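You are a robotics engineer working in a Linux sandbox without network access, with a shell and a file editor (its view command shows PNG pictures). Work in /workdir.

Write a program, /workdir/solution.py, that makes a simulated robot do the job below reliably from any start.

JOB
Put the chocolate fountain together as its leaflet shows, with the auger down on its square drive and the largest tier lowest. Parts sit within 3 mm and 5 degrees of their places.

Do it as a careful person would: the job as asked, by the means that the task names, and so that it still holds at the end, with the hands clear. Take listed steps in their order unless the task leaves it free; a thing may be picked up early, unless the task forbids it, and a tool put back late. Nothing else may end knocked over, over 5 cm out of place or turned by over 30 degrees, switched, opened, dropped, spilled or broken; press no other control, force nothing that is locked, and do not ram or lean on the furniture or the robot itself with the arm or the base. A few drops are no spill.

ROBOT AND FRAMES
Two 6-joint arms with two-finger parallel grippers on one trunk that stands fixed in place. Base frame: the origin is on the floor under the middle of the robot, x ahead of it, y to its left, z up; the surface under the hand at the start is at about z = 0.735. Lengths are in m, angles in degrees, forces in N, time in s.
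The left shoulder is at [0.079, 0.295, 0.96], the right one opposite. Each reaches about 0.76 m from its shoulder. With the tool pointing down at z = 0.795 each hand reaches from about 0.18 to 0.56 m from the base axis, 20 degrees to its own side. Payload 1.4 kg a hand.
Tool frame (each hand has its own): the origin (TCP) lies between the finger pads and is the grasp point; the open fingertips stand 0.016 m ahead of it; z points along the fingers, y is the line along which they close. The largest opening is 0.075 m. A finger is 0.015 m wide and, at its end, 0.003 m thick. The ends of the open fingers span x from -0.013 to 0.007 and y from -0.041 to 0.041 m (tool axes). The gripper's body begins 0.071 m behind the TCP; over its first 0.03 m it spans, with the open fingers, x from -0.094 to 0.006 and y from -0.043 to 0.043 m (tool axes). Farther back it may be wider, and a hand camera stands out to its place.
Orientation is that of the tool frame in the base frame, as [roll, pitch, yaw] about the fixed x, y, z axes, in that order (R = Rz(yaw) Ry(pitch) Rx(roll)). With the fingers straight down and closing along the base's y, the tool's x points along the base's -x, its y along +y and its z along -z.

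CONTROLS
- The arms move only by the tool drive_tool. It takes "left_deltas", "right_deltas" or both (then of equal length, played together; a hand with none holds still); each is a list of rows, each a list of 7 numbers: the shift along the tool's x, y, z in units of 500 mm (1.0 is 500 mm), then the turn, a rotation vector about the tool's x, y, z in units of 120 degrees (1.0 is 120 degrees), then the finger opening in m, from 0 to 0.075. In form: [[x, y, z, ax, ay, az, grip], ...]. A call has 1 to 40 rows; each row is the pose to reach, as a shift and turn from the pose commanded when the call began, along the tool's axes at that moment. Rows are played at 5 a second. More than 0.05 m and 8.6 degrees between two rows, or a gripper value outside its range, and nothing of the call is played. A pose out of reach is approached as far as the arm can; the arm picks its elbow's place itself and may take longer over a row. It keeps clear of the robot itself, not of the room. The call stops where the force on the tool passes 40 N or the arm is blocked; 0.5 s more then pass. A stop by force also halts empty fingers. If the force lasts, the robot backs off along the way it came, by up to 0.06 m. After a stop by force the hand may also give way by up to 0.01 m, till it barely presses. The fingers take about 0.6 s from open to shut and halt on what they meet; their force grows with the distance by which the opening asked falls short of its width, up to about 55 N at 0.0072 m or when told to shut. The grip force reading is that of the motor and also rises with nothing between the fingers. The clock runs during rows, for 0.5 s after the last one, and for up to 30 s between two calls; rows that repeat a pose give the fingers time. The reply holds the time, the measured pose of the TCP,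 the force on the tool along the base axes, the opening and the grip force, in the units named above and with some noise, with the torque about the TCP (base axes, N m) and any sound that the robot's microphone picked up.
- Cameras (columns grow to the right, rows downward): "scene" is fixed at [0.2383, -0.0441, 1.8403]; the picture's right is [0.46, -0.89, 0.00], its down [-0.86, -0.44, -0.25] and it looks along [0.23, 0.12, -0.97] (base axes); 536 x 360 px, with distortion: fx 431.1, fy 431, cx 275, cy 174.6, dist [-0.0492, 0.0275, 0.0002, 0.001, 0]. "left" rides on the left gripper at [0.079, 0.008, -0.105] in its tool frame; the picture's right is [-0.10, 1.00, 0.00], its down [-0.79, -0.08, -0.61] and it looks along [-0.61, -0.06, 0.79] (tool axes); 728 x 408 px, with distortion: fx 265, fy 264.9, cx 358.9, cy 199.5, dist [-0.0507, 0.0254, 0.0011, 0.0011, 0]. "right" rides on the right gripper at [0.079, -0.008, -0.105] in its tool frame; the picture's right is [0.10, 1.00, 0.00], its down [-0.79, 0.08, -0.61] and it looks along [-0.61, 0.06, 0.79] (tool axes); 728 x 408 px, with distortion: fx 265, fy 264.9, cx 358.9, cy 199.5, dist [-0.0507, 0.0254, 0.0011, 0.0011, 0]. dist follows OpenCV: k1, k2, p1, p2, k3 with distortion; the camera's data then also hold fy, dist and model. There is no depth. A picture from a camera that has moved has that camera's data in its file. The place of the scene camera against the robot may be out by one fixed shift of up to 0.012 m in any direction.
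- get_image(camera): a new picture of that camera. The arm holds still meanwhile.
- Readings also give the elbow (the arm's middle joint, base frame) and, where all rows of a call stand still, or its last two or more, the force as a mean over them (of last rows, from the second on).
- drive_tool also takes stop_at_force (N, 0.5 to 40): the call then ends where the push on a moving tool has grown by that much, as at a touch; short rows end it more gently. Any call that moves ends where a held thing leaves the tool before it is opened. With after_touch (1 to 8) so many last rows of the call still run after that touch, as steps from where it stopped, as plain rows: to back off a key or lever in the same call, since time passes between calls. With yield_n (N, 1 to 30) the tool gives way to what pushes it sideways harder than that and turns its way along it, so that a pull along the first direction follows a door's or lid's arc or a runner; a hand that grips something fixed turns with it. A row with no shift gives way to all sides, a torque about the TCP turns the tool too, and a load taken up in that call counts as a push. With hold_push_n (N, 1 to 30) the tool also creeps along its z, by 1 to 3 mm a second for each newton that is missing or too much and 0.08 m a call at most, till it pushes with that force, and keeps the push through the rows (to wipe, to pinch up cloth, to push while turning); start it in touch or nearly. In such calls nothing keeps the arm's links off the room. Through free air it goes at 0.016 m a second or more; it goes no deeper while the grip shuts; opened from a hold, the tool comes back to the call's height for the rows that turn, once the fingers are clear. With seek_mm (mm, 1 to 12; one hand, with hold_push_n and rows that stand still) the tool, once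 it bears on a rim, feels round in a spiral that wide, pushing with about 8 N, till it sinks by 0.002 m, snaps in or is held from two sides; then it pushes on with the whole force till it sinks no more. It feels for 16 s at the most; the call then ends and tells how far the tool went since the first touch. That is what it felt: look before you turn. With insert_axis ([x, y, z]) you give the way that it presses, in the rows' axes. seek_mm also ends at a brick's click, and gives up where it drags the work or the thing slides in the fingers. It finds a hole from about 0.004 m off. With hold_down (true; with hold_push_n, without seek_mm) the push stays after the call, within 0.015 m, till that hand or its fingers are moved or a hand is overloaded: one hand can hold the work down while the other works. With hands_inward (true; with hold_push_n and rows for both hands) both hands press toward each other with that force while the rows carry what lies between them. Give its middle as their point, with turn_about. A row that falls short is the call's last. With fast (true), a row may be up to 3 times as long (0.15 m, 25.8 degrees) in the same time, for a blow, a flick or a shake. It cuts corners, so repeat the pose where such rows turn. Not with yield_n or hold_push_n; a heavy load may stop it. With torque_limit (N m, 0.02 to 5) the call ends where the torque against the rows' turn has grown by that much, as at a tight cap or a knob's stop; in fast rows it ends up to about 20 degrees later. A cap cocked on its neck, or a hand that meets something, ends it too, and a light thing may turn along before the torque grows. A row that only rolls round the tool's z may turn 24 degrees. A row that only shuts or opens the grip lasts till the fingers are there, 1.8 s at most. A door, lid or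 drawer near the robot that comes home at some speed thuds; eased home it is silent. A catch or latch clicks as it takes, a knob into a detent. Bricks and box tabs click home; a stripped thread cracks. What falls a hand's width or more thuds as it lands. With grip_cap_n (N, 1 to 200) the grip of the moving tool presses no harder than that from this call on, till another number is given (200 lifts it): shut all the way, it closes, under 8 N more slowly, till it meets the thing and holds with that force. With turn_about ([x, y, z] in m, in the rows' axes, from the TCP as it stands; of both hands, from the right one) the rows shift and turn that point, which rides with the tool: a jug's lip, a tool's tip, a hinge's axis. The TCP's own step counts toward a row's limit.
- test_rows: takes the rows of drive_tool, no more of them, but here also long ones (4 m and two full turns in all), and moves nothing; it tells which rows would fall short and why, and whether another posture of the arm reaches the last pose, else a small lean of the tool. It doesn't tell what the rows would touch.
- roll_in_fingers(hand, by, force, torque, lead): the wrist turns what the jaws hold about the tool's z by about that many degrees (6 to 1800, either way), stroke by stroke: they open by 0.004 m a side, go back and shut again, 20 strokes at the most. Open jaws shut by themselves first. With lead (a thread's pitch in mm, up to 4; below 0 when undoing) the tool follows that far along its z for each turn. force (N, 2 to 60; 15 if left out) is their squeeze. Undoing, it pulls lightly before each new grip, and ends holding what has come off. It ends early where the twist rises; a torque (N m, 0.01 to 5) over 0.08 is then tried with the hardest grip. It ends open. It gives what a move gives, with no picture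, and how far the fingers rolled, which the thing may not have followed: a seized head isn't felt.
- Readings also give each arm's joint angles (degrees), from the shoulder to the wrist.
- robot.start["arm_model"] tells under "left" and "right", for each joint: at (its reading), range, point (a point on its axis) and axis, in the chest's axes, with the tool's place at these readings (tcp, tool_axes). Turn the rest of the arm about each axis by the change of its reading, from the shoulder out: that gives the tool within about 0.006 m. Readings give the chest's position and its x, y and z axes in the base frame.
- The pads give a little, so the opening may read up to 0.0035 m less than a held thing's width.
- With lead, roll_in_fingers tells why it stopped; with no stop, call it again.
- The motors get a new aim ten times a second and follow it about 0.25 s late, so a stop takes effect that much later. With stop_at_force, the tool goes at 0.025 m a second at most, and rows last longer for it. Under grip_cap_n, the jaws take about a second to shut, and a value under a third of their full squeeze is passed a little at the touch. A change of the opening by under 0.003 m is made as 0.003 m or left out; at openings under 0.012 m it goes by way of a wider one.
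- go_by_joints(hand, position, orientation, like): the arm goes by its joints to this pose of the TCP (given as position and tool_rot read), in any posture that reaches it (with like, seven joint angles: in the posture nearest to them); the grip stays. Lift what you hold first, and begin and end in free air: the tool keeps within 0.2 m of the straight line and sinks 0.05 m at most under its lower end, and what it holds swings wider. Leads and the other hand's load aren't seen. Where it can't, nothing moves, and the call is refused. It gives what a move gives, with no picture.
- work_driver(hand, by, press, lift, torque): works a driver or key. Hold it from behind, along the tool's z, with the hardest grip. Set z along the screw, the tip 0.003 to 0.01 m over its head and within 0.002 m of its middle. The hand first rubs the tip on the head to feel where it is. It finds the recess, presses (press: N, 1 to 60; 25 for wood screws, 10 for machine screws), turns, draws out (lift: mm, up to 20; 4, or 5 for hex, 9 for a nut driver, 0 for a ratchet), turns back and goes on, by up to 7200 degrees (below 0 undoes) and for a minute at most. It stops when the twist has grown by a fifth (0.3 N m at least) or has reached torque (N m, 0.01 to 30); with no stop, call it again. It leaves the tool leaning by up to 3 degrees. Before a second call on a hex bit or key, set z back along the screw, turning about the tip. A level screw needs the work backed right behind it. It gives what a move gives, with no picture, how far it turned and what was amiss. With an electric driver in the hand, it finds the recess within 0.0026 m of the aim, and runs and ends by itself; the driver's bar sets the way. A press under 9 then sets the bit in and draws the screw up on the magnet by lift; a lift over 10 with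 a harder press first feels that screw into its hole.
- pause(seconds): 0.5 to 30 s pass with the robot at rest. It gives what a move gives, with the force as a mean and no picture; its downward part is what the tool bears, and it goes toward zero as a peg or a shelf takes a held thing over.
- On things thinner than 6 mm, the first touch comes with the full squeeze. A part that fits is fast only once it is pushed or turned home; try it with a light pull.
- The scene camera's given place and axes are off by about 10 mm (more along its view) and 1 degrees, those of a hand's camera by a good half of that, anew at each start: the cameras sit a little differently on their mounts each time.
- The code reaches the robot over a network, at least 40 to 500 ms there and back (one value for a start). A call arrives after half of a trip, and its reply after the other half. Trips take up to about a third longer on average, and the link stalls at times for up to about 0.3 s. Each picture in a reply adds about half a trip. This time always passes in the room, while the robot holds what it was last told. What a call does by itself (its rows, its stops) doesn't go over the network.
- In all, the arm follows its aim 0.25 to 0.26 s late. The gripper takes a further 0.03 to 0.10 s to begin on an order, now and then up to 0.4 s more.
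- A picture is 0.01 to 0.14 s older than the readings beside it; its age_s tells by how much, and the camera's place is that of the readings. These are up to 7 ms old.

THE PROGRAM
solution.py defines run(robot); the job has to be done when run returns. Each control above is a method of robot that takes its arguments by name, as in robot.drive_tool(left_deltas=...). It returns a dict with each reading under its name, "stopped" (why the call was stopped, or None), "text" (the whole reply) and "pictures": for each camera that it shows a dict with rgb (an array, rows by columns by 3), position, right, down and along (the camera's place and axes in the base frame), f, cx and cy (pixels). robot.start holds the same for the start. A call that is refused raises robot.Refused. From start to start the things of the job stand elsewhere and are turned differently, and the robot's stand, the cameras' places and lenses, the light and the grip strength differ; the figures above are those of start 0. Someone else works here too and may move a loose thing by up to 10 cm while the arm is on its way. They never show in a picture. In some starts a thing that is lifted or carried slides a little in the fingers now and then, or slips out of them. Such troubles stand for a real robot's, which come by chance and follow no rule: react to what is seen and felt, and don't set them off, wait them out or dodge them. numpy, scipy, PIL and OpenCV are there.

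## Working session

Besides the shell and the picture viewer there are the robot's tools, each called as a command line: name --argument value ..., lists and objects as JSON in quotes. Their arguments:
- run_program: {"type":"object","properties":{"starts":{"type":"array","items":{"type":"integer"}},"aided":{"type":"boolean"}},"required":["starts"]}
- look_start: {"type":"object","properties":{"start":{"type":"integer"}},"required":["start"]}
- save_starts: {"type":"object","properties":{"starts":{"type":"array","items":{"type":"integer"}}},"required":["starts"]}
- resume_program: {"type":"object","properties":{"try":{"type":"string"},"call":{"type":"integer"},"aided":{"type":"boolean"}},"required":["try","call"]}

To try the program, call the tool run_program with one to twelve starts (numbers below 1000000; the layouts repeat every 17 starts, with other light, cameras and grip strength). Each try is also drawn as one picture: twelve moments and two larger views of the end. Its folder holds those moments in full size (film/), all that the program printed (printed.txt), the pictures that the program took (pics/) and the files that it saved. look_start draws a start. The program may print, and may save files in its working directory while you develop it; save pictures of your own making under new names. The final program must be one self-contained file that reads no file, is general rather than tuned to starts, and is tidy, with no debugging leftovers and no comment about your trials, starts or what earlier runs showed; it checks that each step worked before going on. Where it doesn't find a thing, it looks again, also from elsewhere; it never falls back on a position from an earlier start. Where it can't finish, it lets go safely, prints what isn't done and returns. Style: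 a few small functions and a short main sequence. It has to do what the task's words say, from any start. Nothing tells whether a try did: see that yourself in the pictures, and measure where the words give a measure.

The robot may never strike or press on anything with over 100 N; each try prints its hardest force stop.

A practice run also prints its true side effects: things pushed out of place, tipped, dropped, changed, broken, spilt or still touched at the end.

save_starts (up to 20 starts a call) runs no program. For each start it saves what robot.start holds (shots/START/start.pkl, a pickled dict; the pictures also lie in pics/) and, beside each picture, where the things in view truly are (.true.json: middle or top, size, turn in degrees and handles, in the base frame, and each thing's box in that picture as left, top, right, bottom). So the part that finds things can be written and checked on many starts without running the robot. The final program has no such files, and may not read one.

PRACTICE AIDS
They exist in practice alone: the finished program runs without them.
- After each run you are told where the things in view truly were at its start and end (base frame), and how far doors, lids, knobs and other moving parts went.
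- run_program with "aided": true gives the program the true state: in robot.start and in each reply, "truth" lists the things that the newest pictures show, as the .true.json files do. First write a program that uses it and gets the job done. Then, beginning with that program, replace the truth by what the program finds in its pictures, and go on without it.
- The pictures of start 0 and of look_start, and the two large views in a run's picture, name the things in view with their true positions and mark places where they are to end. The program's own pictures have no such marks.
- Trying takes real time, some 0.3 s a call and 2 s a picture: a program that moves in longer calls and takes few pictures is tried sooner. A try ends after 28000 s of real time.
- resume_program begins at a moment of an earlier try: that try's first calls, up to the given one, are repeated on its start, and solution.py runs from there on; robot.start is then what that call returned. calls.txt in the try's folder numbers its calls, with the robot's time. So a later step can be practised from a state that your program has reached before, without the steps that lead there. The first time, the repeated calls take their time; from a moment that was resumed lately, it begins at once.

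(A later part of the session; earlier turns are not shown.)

```bash
cd /workdir && cat src/6_job.py
```

```text
# ---------------------------------------------------------------- planning grips

# Where a part is pinched: height on its axis and width there.
GRIPS = {BASIN: (0.013, 0.040), AUGER: (0.161, 0.0094), TUBE: (0.046, 0.0324), CROWN: (0.017, 0.0558),
         LARGE: (0.0275, 0.042), MEDIUM: (0.0275, 0.042), SMALL: (0.0275, 0.042)}
PINCH = 0.011
HOVER = 0.06
HEADINGS = np.arange(0, 360, 10)
TILTS = np.r_[-90:45:5, 45:65:2.5, 65:105:5]


def opening(shape):
    return min(OPEN, GRIPS[shape][1] + 0.028)


def pinches(world, shape, tilts=TILTS):
    """The tool's poses in a part's frame that pinch it, by arm and tilt against the part's axis."""
    height, width = GRIPS[shape]
    grips = {tilt: hand_pose(UP * height, 0, tilt * DEG) @ pose(-UP * PINCH) for tilt in tilts}
    return {(arm, tilt): grip for arm in world.arms for tilt, grip in grips.items()
            if all(finger.distance(inv(grip @ pose((0, side * (width / 2 + MM), 0))), shape.cloud) > 0
                   for side, finger in FINGERS)}


def stances(world, part, T, grips, ahead=False, lift=HOVER):
    """For each grip, the cost and tool pose of the best way to have a part at pose T and straight above it."""
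    obstacles, best = {arm: Obstacles(world, arm, world.things(part, ahead), []) for arm in world.arms}, {}
    for ((arm, tilt), grip), heading in product(grips.items(), HEADINGS):
        tool = T @ pose(turn=UP * heading * DEG) @ grip
        if tool[2, 2] > -0.3 or arm.solve(tool) is None:
            continue
        qs = [arm.solve(pose(UP * height) @ tool) for height in (0, 0.04, lift + 5 * MM)]
        if any(q is None for q in qs):
            continue
        key = arm, tilt, heading % 90 * (part.shape is AUGER)
        poor_view = 4 * (tool[2, 0] + 0.4) ** 2 if part.shape is AUGER else (tool[2, 0] + 0.65) ** 2
        cost = 8 * DEG / min(map(arm.room, qs)) + poor_view + 0.4 * (qs[0][0] ** 4 + (qs[0][4] - np.pi / 2) ** 2)
        if cost + 0.32 < best.get(key, [np.inf])[0]:
            room = min(obstacles[arm].clearance(q, opening(part.shape)) for q in qs[:2])
            cost += 0.008 / np.clip(room, MM, 0.025)
            if room > 1.5 * MM and cost < best.get(key, [np.inf])[0]:
                best[key] = cost, tool
    return best


def effort(world, part, ahead=False):
    """The cost of the easiest way to pick a part up."""
    picks = stances(world, part, part.at(), pinches(world, part.shape), ahead)
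    return min((cost for cost, _ in picks.values()), default=np.inf)


def cheapest(picks, puts):
    """Cost, arm and both tool poses of the best grip that serves for picking up and for putting down."""
    moves = [(picks[key][0] + puts[key][0], key[0], picks[key][1], puts[key][1]) for key in picks if key in puts]
    return min(moves, key=lambda move: move[0], default=(np.inf,))


def support(world, part):
    """The part of the fountain whose boss, drive or spigot centres a part."""
    below = [p for p in world.parts if p.placed and p.shape in (BASE, BASIN, TUBE) and p.level < part.level]
    return world.base if part is world.auger else below[-1]


def seat(world, part):
    below = support(world, part)
    return below.at() @ pose(UP * (part.level - below.level), UP * (world.drive_turn or 0))


def headroom(world, point):
    """How far a part's foot has to rise from a point to be clear of the things there."""
    axis = world.base.at()[:3, 3]
    if norm((point - axis)[:2]) > 0.03:
        return HOVER
    return axis[2] + max(0.08, *(p.level + p.shape.height for p in world.parts if p.placed)) + 0.014 - point[2]


def free_spots(world, part):
    """Poses on the board in which a part can be stood, the handiest first."""
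    if part.shape is AUGER:
        return [world.mat.at() @ HOLDER[0] @ pose(turn=UP * turn * DEG) for turn in range(0, 90, 15)]
    others = np.vstack([apply(T, shape.cloud) for T, shape in world.things(part)])
    spots = apply(world.mat.at(), RANDOM.uniform(-1, 1, (150, 3)) * np.r_[MAT - 0.6 * part.shape.radius - 0.01, 0])
    room = norm(spots[:, None, :2] - others[::3, :2], axis=2).min(1) - part.shape.radius
    merit = np.minimum(room, 0.07) - 0.5 * abs(spots[:, 0] - 0.42) + RANDOM.uniform(0, 0.04, len(spots))
    spots = [spots[i] for i in np.argsort(-merit) if room[i] > 0.02][:24]
    return [lying(spot, RANDOM.choice(HEADINGS) * DEG) if part.shape is TUBE and i % 2 else pose(spot)
            for i, spot in enumerate(spots)]


def plan(world, part, picks, mounts):
    """The arm, its poses for picking and putting, and a spot to regrip at, or None if the seat is the better goal."""
    best = (*cheapest(picks, mounts), None)
    if best[0] > 6:
        mounts = mountings(world, part, pinches(world, part.shape))
        tilts = {key[1] for key in mounts}
        grips = {key[:2]: inv(part.at() @ pose(turn=UP * key[2] * DEG)) @ tool for key, (_, tool) in picks.items()}
        for count, spot in enumerate(free_spots(world, part)):
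            move = cheapest(picks, stances(world, part, spot, grips))
            if move[0] < best[0]:
                onward = cheapest(stances(world, part, spot, pinches(world, part.shape, tilts), True), mounts)
                best = min(best, (2 + max(move[0], min(onward[0], 30)), *move[1:], spot), key=lambda m: m[0])
            if best[0] < 5 + count / 2:
                break
    if best[0] == np.inf:
        raise Trouble("no grip was found")
    return best[1:]


def mountings(world, part, grips):
    T = seat(world, part)
    grips = {key: grip for key, grip in grips.items() if grip[2, 0] < -0.15}
    return stances(world, part, T, grips, True, headroom(world, T[:3, 3]))


# ---------------------------------------------------------------- the job

SURVEY = [(0.33, 0.42, 1.0, -75, 0), (0.40, 0.14, 1.0, -50, 20), (0.42, 0.30, 1.0, 0, 8),
          (0.33, 0.25, 1.0, 60, 0), (0.27, 0.22, 1.01, 0, 0)]


def tour(world, arm, stray):
    """Pictures from over an arm's half of the table; the places stray at random by the given measure."""
    park(world, world.other(arm))
    arm.grip = OPEN
    for x, y, z, heading, tilt in SURVEY:
        for scale in np.linspace(stray, 2, 30):
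            T = nudged(hand_pose((x, y * arm.sign, z), heading * arm.sign * DEG, tilt * DEG),
                       scale * RANDOM.normal(size=6) * spread(40, 25, 8, 15))
            q = arm.solve(T)
            if q is not None and T[2, 3] > 0.97 and (not world.mat.known or Obstacles(world, arm).clearance(q, OPEN) > 0.035):
                travel(world, arm, T)
                yield world.snap(arm)
                break


def survey(world):
    """Looks over the table with the free hands, and finds the parts that aren't where they were thought to be."""
    views = [view for arm in world.arms if not arm.held for view in tour(world, arm, float(world.mat.known))]
    if not world.mat.known:
        world.calibrate(views)
    for _ in range(3):
        world.review(views)
        if world.known() == world.parts:
            break
        world.find(views)
    world.review(views, final=True)


def measure_drive(world):
    """Turns the base's frame like the square drive, whose bright top a hand looks at from above."""
    angles = np.linspace(0, 2 * np.pi, 64, endpoint=False)
    rings = np.array([ring(radius * MM, angles, 0.08) for radius in (3.5, 4, 4.5, 5, 5.5)])
    options = [(*viewpoint(world, arm, apply(world.base.at(), rings[0]), other_at=[], steep=1), arm) for arm in world.arms]
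    _, T, arm = max(options, key=lambda option: option[0])
    if T is None:
        raise Trouble("the drive can't be seen")
    park(world, world.other(arm))
    arm.grip = OPEN
    travel(world, arm, T)
    view = world.look(arm)
    bright = sample(view.rgb, view.project(apply(inv(view.T) @ world.base.at(), rings))).mean(2)
    world.drive_turn = np.angle(-(bright * np.exp(4j * angles)).sum()) / 4


def pick(world, part):
    """Takes a part up with a grip that can go on to its seat, or else to a spot for regripping."""
    grips = pinches(world, part.shape)
    arm, tool, _, _ = plan(world, part, stances(world, part, part.at(), grips), mountings(world, part, grips))
    grip, (height, width) = inv(part.at()) @ tool, GRIPS[part.shape]
    park(world, world.other(arm))
    arm.grip = opening(part.shape)
    travel(world, arm, pose(UP * HOVER) @ tool)
    for above, within in ((0.012, 2.5 * MM), (0, 1.5 * MM)):
        if world.look(arm).match[part] < 0.35:
            part.known = False
            raise Trouble("it is no longer where it was")
        settle(world, arm, pose(UP * above) @ part.at() @ grip, within)
    set_grip(world, arm, 0.0)
    if abs(arm.gap - width) > 4 * MM:
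        part.known = False
        set_grip(world, arm, opening(part.shape))
        raise Trouble("the fingers missed it")
    part.take(arm, height)
    world.look(arm)
    lift(world, arm)


def lift(world, arm):
    slide(world, arm, pose(UP * max(headroom(world, arm.held.at()[:3, 3]), 0)) @ arm.at())
    world.look(arm)


def holding(arm, tool, T):
    """The pose, near that of tool, at which the held part has the foot and the axis of T."""
    grip = inv(arm.at()) @ arm.held.at()
    there = tool @ grip
    there = pose(turn=np.cross(there[:3, 2], T[:3, 2])) @ there
    there[:3, 3] = T[:3, 3]
    if arm.held.shape is AUGER:
        there = there @ pose(turn=UP * ((offset(there, T)[5] + np.pi / 4) % (np.pi / 2) - np.pi / 4))
    return there @ inv(grip)


def watchers(world, arm, tool, height):
    """Brings the free hand to where its camera sees the goal from another side. Gives the arms that see it."""
    other, sweep = world.other(arm), [reach(arm, pose(UP * h) @ tool) for h in (0, height / 2, height)]
    points = apply(world.goal.at(), arm.held.shape.cloud)
    merit, T = viewpoint(world, other, points, [tool[:3, 2]], sweep, 0.45, arm.held)
    if merit < -2:
        park(world, other)
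        return [arm]
    other.grip = OPEN
    travel(world, other, T)
    return [arm, other]


def descend(world, arm, tool, level, floor, search):
    """Lowers the held part in steps from one height over the goal to another, or till it catches."""
    goal = nudged(world.goal.at(), search * RANDOM.normal(size=6) * spread(1, 0, 0, 8))
    foot = (inv(arm.at()) @ arm.held.at())[:3, 3]
    settle(world, arm, holding(arm, tool, pose(UP * level) @ goal), (1.8 if floor else 1) * MM, foot, (1, 1, 0))
    while True:
        miss = (arm.held.at() - goal)[:3, 3]
        if miss[2] < floor + 1.2 * MM or miss[2] - level > (7 + 6 * search) * MM:
            return
        arm.lead = np.clip(arm.lead - 0.4 * miss, -5 * MM, 5 * MM) * (1, 1, 0)
        level -= np.clip(level - floor, 5 * MM, 0.018) if floor else np.interp(norm(miss[:2]) / MM, (1, 2), (5, 2)) * MM
        slide(world, arm, holding(arm, tool, pose(UP * level) @ goal), shake=0.8)


def lower(world, arm, tool, eyes):
    """Lowers the held part onto the goal. Where it catches, it is lifted a little and aimed anew."""
    for attempt in range(10):
        for part in world.parts:
            if part.placed and part.parent:
                part.loosen(0.15, 0.05, 0.2)
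        for eye in eyes:
            world.look(eye)
        height = (arm.held.at() - world.goal.at())[2, 3]
        if height < 2.2 * MM:
            return
        descend(world, arm, tool, height + 4 * MM * (attempt > 0), 0.032 * (height > 0.05), np.clip(0.25 * (attempt - 2), 0, 1))
    raise Trouble("it doesn't go down")


def release(world, arm, T):
    """Lets go of a part that should now come to rest at pose T."""
    part = arm.held
    part.leave(T)
    set_grip(world, arm, opening(part.shape))
    world.look(arm)
    back_off(world, arm)


def place(world, arm):
    """Puts the held part on its seat, or stands it on the board if the grip doesn't allow that."""
    part, grip = arm.held, inv(arm.held.at()) @ arm.at()
    _, _, tool, spot = plan(world, part, {(arm, 0, 0): (0, arm.at())}, mountings(world, part, {(arm, 0): grip}))
    world.goal.put(*((support(world, part), seat(world, part)) if spot is None else (None, spot)), np.zeros(6))
    height = headroom(world, world.goal.at()[:3, 3])
    park(world, world.other(arm))
    travel(world, arm, pose(UP * height) @ tool)
    eyes = watchers(world, arm, tool, height) if spot is None else [arm]
    lower(world, arm, tool, eyes)
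    T = holding(arm, tool, world.goal.at()) @ inv(arm.at()) @ part.at()
    release(world, arm, T)
    part.known = any([world.look(eye).match[part] > 0.4 for eye in eyes])


def seated(world, part):
    """Whether a part is seen on its seat; if so, it counts as a piece of the fountain from now on."""
    T = inv(seat(world, part)) @ part.at()
    part.placed = part.known and not part.parent and norm(T[:3, 3]) < 2.5 * MM and T[2, 2] > np.cos(4 * DEG)
    if part.placed:
        T = seat(world, part) @ pose(turn=UP * np.arctan2(T[1, 0], T[0, 0]))
        part.put(world.base, T, spread(0.5, 0.3, 0.3, 3 * (part.shape is AUGER)))
    return part.placed


def mount(world, part):
    """Works on a part till it is on its seat. Gives whether that came about."""
    for _ in range(20):
        try:
            holder = next((arm for arm in world.arms if arm.held), None)
            for arm in world.arms:
                if not arm.held:
                    back_off(world, arm)
            if not (part.known and world.base.known):
                survey(world)
            elif part is world.auger and world.drive_turn is None:
                measure_drive(world)
            elif holder:
                place(world, holder)
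            else:
                pick(world, part)
        except Trouble as trouble:
            print(f"{part.name}: {trouble}")
        if seated(world, part):
            return True
    return False


def run(robot):
    world = World(robot)
    for part in world.parts[1:]:
        if not mount(world, part):
            print("Not done:", ", ".join(p.name for p in world.parts if not p.placed))
            break
    for arm in world.arms:
        park(world, arm)
```

```bash
cd /workdir && cat dev/hooks.py dev/dbg.py dev/ed.py dev/lg.sh dev/mkresume.py dev/mm.sh dev/mock.py tmp/m.py dev/ov.py dev/rp.sh; ls runs | tail -30; ls runs/012_* | head -40
```

```text
# ---- debug hooks
import pickle,time,traceback,os,builtins
DBG=dict(n=0,calls=0,truth={},t0=time.time())
def log(*a):
    with open('log.txt','a') as f: builtins.print(*a,file=f)
def print(*a):
    log('PRINT',*a);builtins.print(*a)
def note_truth(o,w):
    out=''
    for t in o.get('truth') or []:
        if 'board' in t['name'] or 'leaflet' in t['name']: continue
        k=(t['name'],tuple(t['centre']),t['tilt'],t['yaw'] if t['name'] in('auger','fountain base') else 0)
        if any(a.held and truth_name(a.held)==t['name'] and norm(middle(a.held.at(),a.held.shape)-t['centre'])<0.04 for a in w.arms):
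            out='T%s/%d'%((np.array(t['centre'])/MM).round().astype(int),t['tilt'])+('/%d'%k[3] if k[3] else '');continue
        L=DBG['truth'].setdefault(t['name'],[])
        if not any(norm(np.subtract(k[1],j[1]))<0.0019 and abs(k[2]-j[2])<2 and abs(k[3]-j[3])<3 for j in L[-(4 if 'tube' in k[0] else 1):]): L.append(k);log('      TRUTH',*k)
    return out
_snap=World.snap
def snap(self,arm):
    g=self.robot.get_image;got=[]
    class P:
        def get_image(_,camera): got.append(g(camera=camera));return got[0]
    r=self.robot;self.robot=P();v=_snap(self,arm);self.robot=r;DBG['calls']+=1
    v.n=DBG['n'];DBG['n']+=1;note_truth(got[0],self)
    pickle.dump(dict(side=arm.side,pic=got[0]['pictures'][arm.side],truth=got[0].get('truth'),read={k:x for k,x in self.reply.items() if k not in('pictures','truth','arm_model')},state=dump(self)),open('v%03d.pkl'%v.n,'wb'))
    return v
World.snap=snap
def frames_of(w): return [w.mat,*w.parts,w.goal]
def dump(w):
    F=[None,*w.arms,*frames_of(w)];plain=lambda o:{k:v for k,v in vars(o).items() if v is None or isinstance(v,(np.ndarray,np.generic,float,int,bool,str))}
    return dict(x=w.belief.x.copy(),P=w.belief.P.copy(),calls=DBG['calls'],w=plain(w),parts=[(F.index(p.parent),plain(p)) for p in frames_of(w)],arms=[(F.index(a.held),plain(a)) for a in w.arms])
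def restore(w,d):
    F=[None,*w.arms,*frames_of(w)];w.belief.x=d['x'].copy();w.belief.P=d['P'].copy();vars(w).update(d['w'])
    for p,(i,v) in zip(frames_of(w),d['parts']): vars(p).update(v);p.parent=F[i]
    for a,(i,v) in zip(w.arms,d['arms']): vars(a).update(v);a.held=F[i]
def rel(w,p,G=None):
    G=seat(w,p) if G is None else G;T=inv(G)@p.at();R=G[:3,:3]
    return '%s@%s t%s'%(p.name,(R@T[:3,3]/MM).round(1),((R@T[:3,2])[:2]/DEG).round(1))+(' y%.0f'%(np.arctan2(T[1,0],T[0,0])/DEG) if p.shape is AUGER else '')
_look=World.look
def look(self,arm,*a,**k):
    T0=arm.at();H=[(x,x.held,inv(x.at())@x.held.at()) for x in self.arms if x.held]
    v=_look(self,arm,*a,**k)
    log('    look',v.n,arm.side[0],'c%d'%DBG['calls'],' '.join('%s:%d'%(p.name[:4],m*100) for p,m in v.match.items() if m>=0),'d',((arm.at()-T0)[:3,3]/MM).round(1),*['%s dh%s'%(rel(self,p),(offset(G,inv(x.at())@p.at())[:5]/[MM,MM,MM,DEG,DEG]).round(1)) for x,p,G in H])
    cv2.imwrite('o%03d.jpg'%v.n,draw(self,v,1.5,v.n)[:,:,::-1])
    return v
World.look=look
_init=World.__init__
def init(self,robot):
    class R:
        def __getattr__(_,k): return getattr(robot,k)
        def drive_tool(_,**k): DBG['calls']+=1;return robot.drive_tool(**k)
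    _init(self,R())
World.__init__=init
_drive=drive
def drive(world,arm,corners,*a,**k):
    try: return _drive(world,arm,corners,*a,**k)
    finally:
        o=world.reply
        e=((arm.at()-arm.tool(corners[-1]))[:3,3]/MM+arm.lead/MM).round(1) if len(corners) else ''
        near=arm.held and norm(arm.held.at()[:2,3]-world.goal.at()[:2,3])<0.03
        log('  drive',arm.side[0],'t%.0f/%.0f'%(o['clock'],time.time()-DBG['t0']),(arm.at()[:3,3]/MM).round().astype(int),'e',e,'L',(arm.lead/MM).round(1),'F',np.round(o[arm.side+'_wrist_force']).astype(int),'g%.1f/%.0f'%(arm.gap/MM,o[arm.side+'_finger_force']),rel(world,arm.held,world.goal.at()) if near else '',note_truth(o,world),('STOP '+o['stopped']) if o['stopped'] else '',*['NOTE '+l for l in o['text'].split('\n') if 'sound' in l or 'short' in l or 'heard' in l])
def traced(name,after=None):
    f=globals()[name]
    def g(*a,**k):
        log(name.upper(),*[getattr(x,'name',getattr(x,'side','')) for x in a[1:]],'c%d'%DBG['calls'],'rt%.0f'%(time.time()-DBG['t0']))
        r=f(*a,**k)
        if after: log(' =',name,after(r,*a))
        return r
    globals()[name]=g
traced('survey',lambda r,w,*a:[(p.name,middle(p.at(),p.shape).round(3).tolist(),round(np.arccos(min(1,p.at()[2,2]))/DEG)) if p.known else p.name+' MISSING' for p in w.parts if not(p.placed and p.parent)])
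traced('measure_drive',lambda r,w:w.drive_turn/DEG)
traced('plan',lambda r,w,p,pk,m:(r[0].side,'tilts',[round(np.arctan2(-T[2,0],-T[2,2])/DEG) for T in r[1:3]],'q',[(r[0].solve(T)/DEG).round() for T in r[1:3] if r[0].solve(T) is not None],'cost %.1f'%cheapest(pk,m)[0],'' if r[3] is None else 'STAGE %s'%r[3][:3,2:].T))
traced('pick');traced('place',lambda r,w,a:[rel(w,p) for p in w.parts if not p.placed][0]);traced('descend');traced('release')
np.set_printoptions(precision=2,suppress=True,linewidth=200)
np.set_printoptions(precision=2,suppress=True,linewidth=200)
def draw(w,view,k=1,txt=''):
    im=cv2.resize(np.uint8(view.rgb.clip(0,255)),None,fx=k,fy=k,interpolation=cv2.INTER_CUBIC)
    for p in [w.mat]+w.known():
        T=inv(view.T)@p.at();o=seen_outline(view,p.shape,T,view.hands+w.things(p),4);m=getattr(view,"match",{}).get(p,np.nan)
        col=(0,160,255) if m!=m else (0,255,0) if m>0.4 else (255,0,255)
        for u in view.project(apply(T,o[:,:3])): cv2.circle(im,tuple(np.round(((u+.5)*k-.5)*16).astype(int)),10,col,-1,cv2.LINE_AA,4)
    im=np.ascontiguousarray(im[::-1,::-1]);cv2.putText(im,str(txt),(5,20),0,0.6,(0,255,255),2)
    return im
def truth_name(p): return {'base':'fountain base'}.get(p.name,'tower tube' if 'tube' in p.name else p.name)
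def sub(f,a,b):
    f=full(f);s=open(f).read();assert a in s,(f,a);open(f,'w').write(s.replace(a,b,1))
def between(f,a,b,new):
    f=full(f);s=open(f).read();i=s.index(a);j=s.index(b,i) if b else len(s);open(f,'w').write(s[:i]+new+s[j:])
def full(f):
    import glob
    return glob.glob('src/%d_*.py'%f)[0] if isinstance(f,int) else f
# lg.sh run from to : log without drive lines unless D=1
f=runs/$1/log.txt; sed -n "/$2/,/${3:-ZZZZ}/p" $f | if [ -z "$D" ]; then grep -v '^  drive' ; else cat; fi | sed 's/  */ /g; s/\[ /[/g' | cut -c1-${W:-170} | head -${N:-100}
import sys,pickle,base64,zlib
e=pickle.load(open('runs/%s/v%03d.pkl'%(sys.argv[1],int(sys.argv[2])),'rb'));d=e['state']
open('tmp/state.py','w').write('import base64,zlib\nSTATE=pickle.loads(zlib.decompress(base64.b64decode(%r)))\n'%base64.b64encode(zlib.compress(pickle.dumps(d)))+'''def resumed(robot):
    w=World(robot);restore(w,STATE);DBG['calls']=STATE['calls'];DBG['n']=%d;return w
'''%(int(sys.argv[2])+1))
print('call',d['calls'])
export OMP_NUM_THREADS=1 OPENBLAS_NUM_THREADS=1; cd /workdir; cat src/[1-9]*.py > tmp/sol.py
(timeout 560 python3 tmp/m.py $1 > tmp/m1.txt 2>&1 & timeout 560 python3 tmp/m.py $2 > tmp/m2.txt 2>&1; wait); cat tmp/m1.txt tmp/m2.txt | uniq | cut -c1-600
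import sys,pickle,json,glob,time
class Mock:
    class Refused(Exception): pass
    def __init__(s,start):
        s.start=pickle.load(open(f'shots/{start}/start.pkl','rb'));s.o={k:v for k,v in s.start.items() if k!='pictures'}
        B=Belief();s.A={k:Arm(B,k) for k in('left','right')};s.n=0;s.rows=0
        for a in s.A.values(): a.read(s.start);a.room=lambda q:min((q-LIMITS[:,0]).min(),(LIMITS[:,1]-q).min())+2*DEG
    def drive_tool(s,**k):
        for side,a in s.A.items():
            rows=k.get(side+'_deltas')
            if rows is None: continue
            assert len(rows)<=40;T0=P=a.tool(a.q);s.n+=1;s.rows+=len(rows)
            for r in rows:
                T=nudged(T0,np.array(r[:6])*np.repeat([.5,120*DEG],3));d=offset(P,T);P=T
                assert norm(d[:3])<0.05 and norm(d[3:])<8.6*DEG,d
                q=a.solve(T);assert q is not None;a.q=q
            R=np.vstack([np.zeros(7),rows]);assert norm(np.diff(R[:,3:6],axis=0),axis=1).max()*120<8.6,'rotvec step'
            s.o[side+'_joint angles']=list(np.insert(a.q/DEG,2,0));s.o[side+'_finger_gap']=rows[-1][6] or s.width(side)
        s.o['stopped']=None;s.o['text']='';return dict(s.o)
    def width(s,side): return 0.04
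def truth_world(start,rng=None):
    r=Mock(start);w=World(r)
    T=json.load(open(glob.glob(f'shots/{start}/pics/*scene.true.json')[0]));T=T if isinstance(T,list) else T.get('things',T)
    b=[t for t in T if 'board' in t['name']][0];w.mat.put(None,pose((*b['centre'][:2],BOARD)),np.zeros(6));w.mat.known=True
    for t in T:
        for p in w.parts:
            if truth_name(p)==t['name'] and not p.known:
                c=np.array(t['centre']);X=pose((*c[:2],BOARD))
                if t['tilt']>60: X=pose(c,UP*{3:60,10:100,16:90}[start]*DEG)@pose((-.03,0,0),(0,np.pi/2,0))
                elif t['tilt']>5: X=pose(c,(-np.sign(c[1])*t['tilt']*DEG,0,0))@pose((0,0,-.016))
                p.put(None,X,np.zeros(6));p.known=True;break
    w.base.placed=True
    return r,w
def why(w,arm,q):
    O=Obstacles(w,arm);B=arm.bodies(q,arm.gap);N='tipa tipb fina finb cam body rail wrist fore1 fore2 upper load'.split()
    if arm.held: B.append((arm.tool(q)@inv(arm.at())@arm.held.at(),arm.held.shape.hull))
    o=w.other(arm);C=[(p.name,apply(p.at(),p.shape.cloud)) for p in w.known() if p is not arm.held]+[('o-'+n,apply(T,b.cloud)) for n,(T,b) in zip(N,o.bodies(o.joints(),OPEN))]
    R=[(b.distance(inv(T),c),n,m) for n,(T,b) in zip(N,B) for m,c in C]+[(s.distance(k,apply(T,b.corners)),n,m) for n,(T,b) in zip(N,B) for m,(k,s) in zip(('leaflet','table','board','trunk'),O.solids)]
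    d,n,m=min(R);return '%.0f:%s/%s'%(d/MM,n,m)
import sys
exec(open('tmp/sol.py').read());exec(open('dev/dbg.py').read());exec(open('dev/mock.py').read())
from collections import defaultdict
class V: match=defaultdict(lambda:0.9)
World.look=lambda s,a:V
def measure_drive(w):
    w.drive_turn=0.0
_plan=plan;_ch=cheapest
def plan(w,part,picks,mounts):
    t=time.time();r=_plan(w,part,picks,mounts);c=cheapest(picks,mounts)[0]
    if len(picks)>1 or r[3] is not None: print(' %s %s%.0f c%.1f%s'%(part.name[:5],r[0].side[0],np.degrees(np.arctan2(-r[2][2,0],-r[2][2,2])),c,'' if r[3] is None else ' STAGE%s%s'%(r[3][:2,3].round(2),r[3][:3,2].round(1))),end=';',flush=True)
    return r
_w=watchers
def watchers(*a):
    r=_w(*a)
    if len(r)<2: print(' NOWATCH',end='')
    return r
_tr=travel
def travel(w,arm,T):
    try: _tr(w,arm,T)
    except Trouble:
        print('\nTRAVEL',arm.side,arm.at()[:3,3].round(2),T[:3,3].round(2),(arm.joints()/DEG).round(),(reach(arm,T)/DEG).round(),'other',w.other(arm).at()[:3,3].round(2),[why(w,arm,q) for q in np.linspace(arm.joints(),reach(arm,T),7)]);raise SystemError
_W=World
for s in map(int,sys.argv[1:]):
    World=_W;r,w=truth_world(s);print(s,[p.name for p in w.parts if not p.known],end='')
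    if not all(p.known for p in w.parts): print();continue
    r.width=lambda side:GRIPS[next(p for p in w.parts if not p.placed).shape][1]
    World=lambda r:w
    t=time.time()
    try: run(r)
    except SystemError: pass
    print(' | %.0fs calls %d rows %d'%(time.time()-t,r.n,r.rows))
import sys,cv2,numpy as np
sys.path.insert(0,'dev');from show import sheet
run=sys.argv[1];k=float(sys.argv[3]) if len(sys.argv)>3 else 0.667
ims=[cv2.imread(f'{run}/o{i:03d}.jpg') for i in eval(sys.argv[2])]
crop=eval(sys.argv[4]) if len(sys.argv)>4 else (0,0,1092,612)
ims=[cv2.resize(i[crop[1]:crop[3],crop[0]:crop[2],::-1],None,fx=k,fy=k,interpolation=cv2.INTER_AREA if k<1 else cv2.INTER_CUBIC) for i in ims if i is not None]
sheet(ims,max(1,min(len(ims),1500//ims[0].shape[1])))
export OMP_NUM_THREADS=1 OPENBLAS_NUM_THREADS=1; cd /workdir
(python3 dev/replay.py 20,23 ${1:-112} > tmp/f1.txt 2>&1 & python3 dev/replay.py 26,33 ${1:-112} > tmp/f2.txt 2>&1; wait); cat tmp/f1.txt tmp/f2.txt | sed 's/  */ /g; s/\[ /[/g' | cut -c1-${W:-420}
002_start2
003_start9
004_start2
005_start2
006_start2
007_start2
008_start0
008_start10
008_start11
008_start13
008_start16
008_start3
008_start4
008_start5
008_start8
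009_start11
010_start11
011_start11
012_start20
012_start23
012_start26
012_start33
runs/012_start20:
calls.txt
film
film.png
log.txt
o010.jpg
o011.jpg
o012.jpg
o013.jpg
o014.jpg
o015.jpg
o016.jpg
o017.jpg
o018.jpg
o019.jpg
o020.jpg
o021.jpg
o022.jpg
o023.jpg
o024.jpg
o025.jpg
o026.jpg
o027.jpg
o028.jpg
o029.jpg
o030.jpg
o031.jpg
o032.jpg
o033.jpg
o034.jpg
o035.jpg
o036.jpg
o037.jpg
o038.jpg
o039.jpg
o040.jpg
o041.jpg
o042.jpg
o043.jpg
o044.jpg
```

```bash
cd /workdir && cat dev/replay.py dev/zoom.py; ls tmp | head -80; df -h . | tail -1
```

```text
# python3 dev/replay.py run last [verbose]: the filter of src over the recorded views
import sys,os,pickle
exec(''.join(open(f'src/{n}.py').read() for n in('1_geom','2_belief','3_vision','4_world','5_motion','6_job'))+open('dev/dbg.py').read())
exec('def data'+open('dev/reg.py').read().split('def data')[1].split('if __name__')[0])
exec(os.environ.get('X',''))
def replay(run,last,verbose):
    load=lambda n:pickle.load(open('runs/%s/v%03d.pkl'%(run,n),'rb'))
    class R:
        start=load(0)['read']
        def get_image(s,camera): return {'pictures':{camera:s.e['pic']}}
    r=R();w=World(r);TR={};F={s['n']:s for s in pickle.load(open('tmp/free_%s.pkl'%run,'rb'))} if os.path.exists('tmp/free_%s.pkl'%run) else {}
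    def snap(n):
        r.e=e=load(n);w.read(e['read'])
        for t in e['truth'] or []: TR[t['name']]=t
        v=w.snap(w.arms[e['side']=='right']);v.n=n;return v
    globals()['tour']=lambda w,a,s:[snap(n+5*(a.side=='right')) for n in range(5)]
    survey(w);E=[];EC=[];SH=[];J=[]
    _l=Belief.learn
    def learn(b,a,p,*r):
        if sys._getframe(1).f_locals['doubts'] is not b.P: J.append((n,p.name[:4]))
        _l(b,a,p,*r)
    Belief.learn=learn
    st=load(10)['state'];tubes=[i for i,p in enumerate(w.parts) if p.shape is TUBE];ps=[w.parts[i] for i in tubes];meta=[(p.name,p.level) for p in ps]
    for i,m in zip(tubes,meta): w.parts[i]=p=min(ps,key=lambda p:norm(p.at()[:2,3]-st['parts'][i+1][1]['local'][:2,3]));p.name,p.level=m
    for n in range(10,last):
        e=load(n);st=e['state'];later=[];M0=nudged(st['parts'][0][1]['local'],st['x'][st['parts'][0][1]['states']])
        for p,(i,d) in zip(w.parts,st['parts'][1:]):
            T=w.mat.at()@inv(M0)@d['local']
            if i in(1,2) and not p.parent: w.read(e['read']);p.take(w.arms[i-1],d['pivot'])
            elif i in(1,2): p.loosen(.3,.3,.5)
            elif i==0 and isinstance(p.parent,Arm): p.leave(seat(w,p)@pose(turn=UP*np.arctan2(*(inv(seat(w,p))@p.at())[[1,0],0])) if norm(T[:3,3]-seat(w,p)[:3,3])<.01 else T);p.known=d['known']
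            elif i>2 and not p.placed:
                if not seated(w,p): J.append((n,'UNSEATED '+p.name,(inv(seat(w,p))@p.at())[:3,3]/MM));p.placed=True;p.put(w.base,seat(w,p)@pose(turn=UP*np.arctan2(*(inv(seat(w,p))@p.at())[[1,0],0])),spread(.5,.3,.3,0))
            elif i==0 and d['known'] and not p.known: w.rest(p,T)
        w.drive_turn=st['w']['drive_turn'];v=snap(n);M=pose((*TR['fountain board']['centre'][:2],BOARD))
        def camerr():
            if n not in F or min(F[n]['m'].values(),default=0)<.5: return np.full(3,np.nan)
            p=np.array([0,0,.13]);K=np.c_[np.eye(3),np.cross(np.eye(3),p).T]
            if np.trace(K@inv(F[n]['info']+np.eye(6))@K.T)>(1*MM)**2: return np.full(3,np.nan)
            return (apply(M@inv(w.mat.at())@v.arm.camera.at(),p)-apply(F[n]['C'],p))/MM
        c0=camerr();w.study(v);c1=camerr();EC.append((norm(c0),norm(c1)));out=''
        SH+=[m for p,m in v.match.items() if m>=0 and p is not w.auger]
        for a in w.arms:
            if a.held and norm(a.held.at()[:2,3]-w.base.at()[:2,3])<.02:
                c=middle(a.held.at(),a.held.shape);S=seat(w,a.held)[:3,3];ts=[t for t in e['truth'] if t['name']==truth_name(a.held) and norm(t['centre']-c)<.03]
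                if ts:
                    err=(c-S*(1,1,0)-ts[0]['centre']+np.array(TR['fountain base']['centre'])*(1,1,0))/MM;h=(a.held.at()[2,3]-S[2])/MM;out='%s h%.0f err %s tilt %.1f/%d'%(a.held.name[:4],h,err.round(1),np.arccos(a.held.at()[2,2])/DEG,ts[0]['tilt'])
                    if h<60 and a is not v.arm: E.append(err)
        if n in verbose:
            print(n,e['side'][0],' '.join('%s:%d'%(p.name[:4],m*100) for p,m in v.match.items() if m>=0),c0.round(1),c1.round(1),out)
            cv2.imwrite('tmp/o1/o%03d.jpg'%n,draw(w,v,1.5,n)[:,:,::-1])
    Belief.learn=_l;E=np.array(E);EC=np.array(EC);xy=norm(E[:,:2],axis=1)
    print(run,'held rms',np.sqrt((E**2).mean(0)),'xy>1.5: %d of %d, max %.1f'%((xy>1.5).sum(),len(xy),xy.max()),'cam',np.sqrt(np.nanmean(EC**2,0)),'share %.3f'%np.mean(SH),'low',sum(m<.45 for m in SH),'jumps',' '.join(':'.join(map(str,j)) for j in J))
for a in sys.argv[1].split(','): replay('012_start'+a if len(a)<4 else a,int(sys.argv[2]),eval(sys.argv[3]) if len(sys.argv)>3 else [])
# python3 dev/zoom.py "[(run,n,part,z_mm,half_px)]"  : zoomed crops with and without overlay
import sys,pickle,os
exec(''.join(open(f'{os.environ.get("SRC","src")}/{n}.py').read() for n in('1_geom','2_belief','3_vision','4_world','5_motion'))+open('dev/dbg.py').read())
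h=open('dev/hooks.py').read();exec(h[h.index('def frames_of'):h.index('def rel(')])
sys.path.insert(0,'dev');from show import sheet
class Fake:
    def __init__(s,e): s.start=e['read'];s.e=e
    def get_image(s,camera): return {'pictures':{camera:s.e['pic']}}
def loadv(run,n):
    e=pickle.load(open('runs/%s/v%03d.pkl'%(run,n),'rb'));w=World(Fake(e));restore(w,e['state']);v=w.snap(w.arms[e['side']=='right']);v.n=n;v.truth=e['truth']
    return w,v
if __name__=='__main__':
    out=[]
    for run,n,pi,z,half in eval(sys.argv[1]):
        w,v=loadv(run,n);w.study(v);p=w.parts[pi]
        u=v.project(apply(inv(v.T)@p.at(),UP[None]*z*MM))[0];k=360/(2*half)
        M=np.array([[-k,0,180+k*u[0]],[0,-k,180+k*u[1]]]);im=cv2.warpAffine(w.robot.e['pic']['rgb'],M,(360,360),flags=cv2.INTER_CUBIC);im2=im.copy()
        for q in w.known():
            T=inv(v.T)@q.at();o=seen_outline(v,q.shape,T,w.things(q),1.5)
            for x in v.project(apply(T,o[:,:3])): cv2.circle(im2,tuple(np.round((M@[*x,1])*16).astype(int)),14,(0,255,0) if q is p else (0,160,255),-1,cv2.LINE_AA,4)
        cv2.putText(im,'%s %d %.2fmm/px'%(run[:3],n,norm((inv(v.T)@p.at()@[0,0,z*MM,1])[2])/v.focal[0]/k/MM),(5,20),0,0.6,(0,255,255),2)
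        out+=[im,im2]
    sheet(out,4)
V.pkl
V2.pkl
V3.pkl
V4.pkl
a.png
all.pkl
au.py
b.png
c.png
c.py
d.py
f.py
f1.txt
f2.txt
free_012_start20.pkl
free_012_start23.pkl
free_012_start26.pkl
free_012_start33.pkl
g.py
h.py
j.py
k.py
l.py
m.py
m1.txt
m2.py
m2.txt
m3.py
m4.py
mount.pkl
o1
o2
poses.pkl
q.py
r2.py
r3.py
r4.py
r5.py
sol.py
src012
state.py
/dev/vda        252G  3.9G   78G   5% /
```

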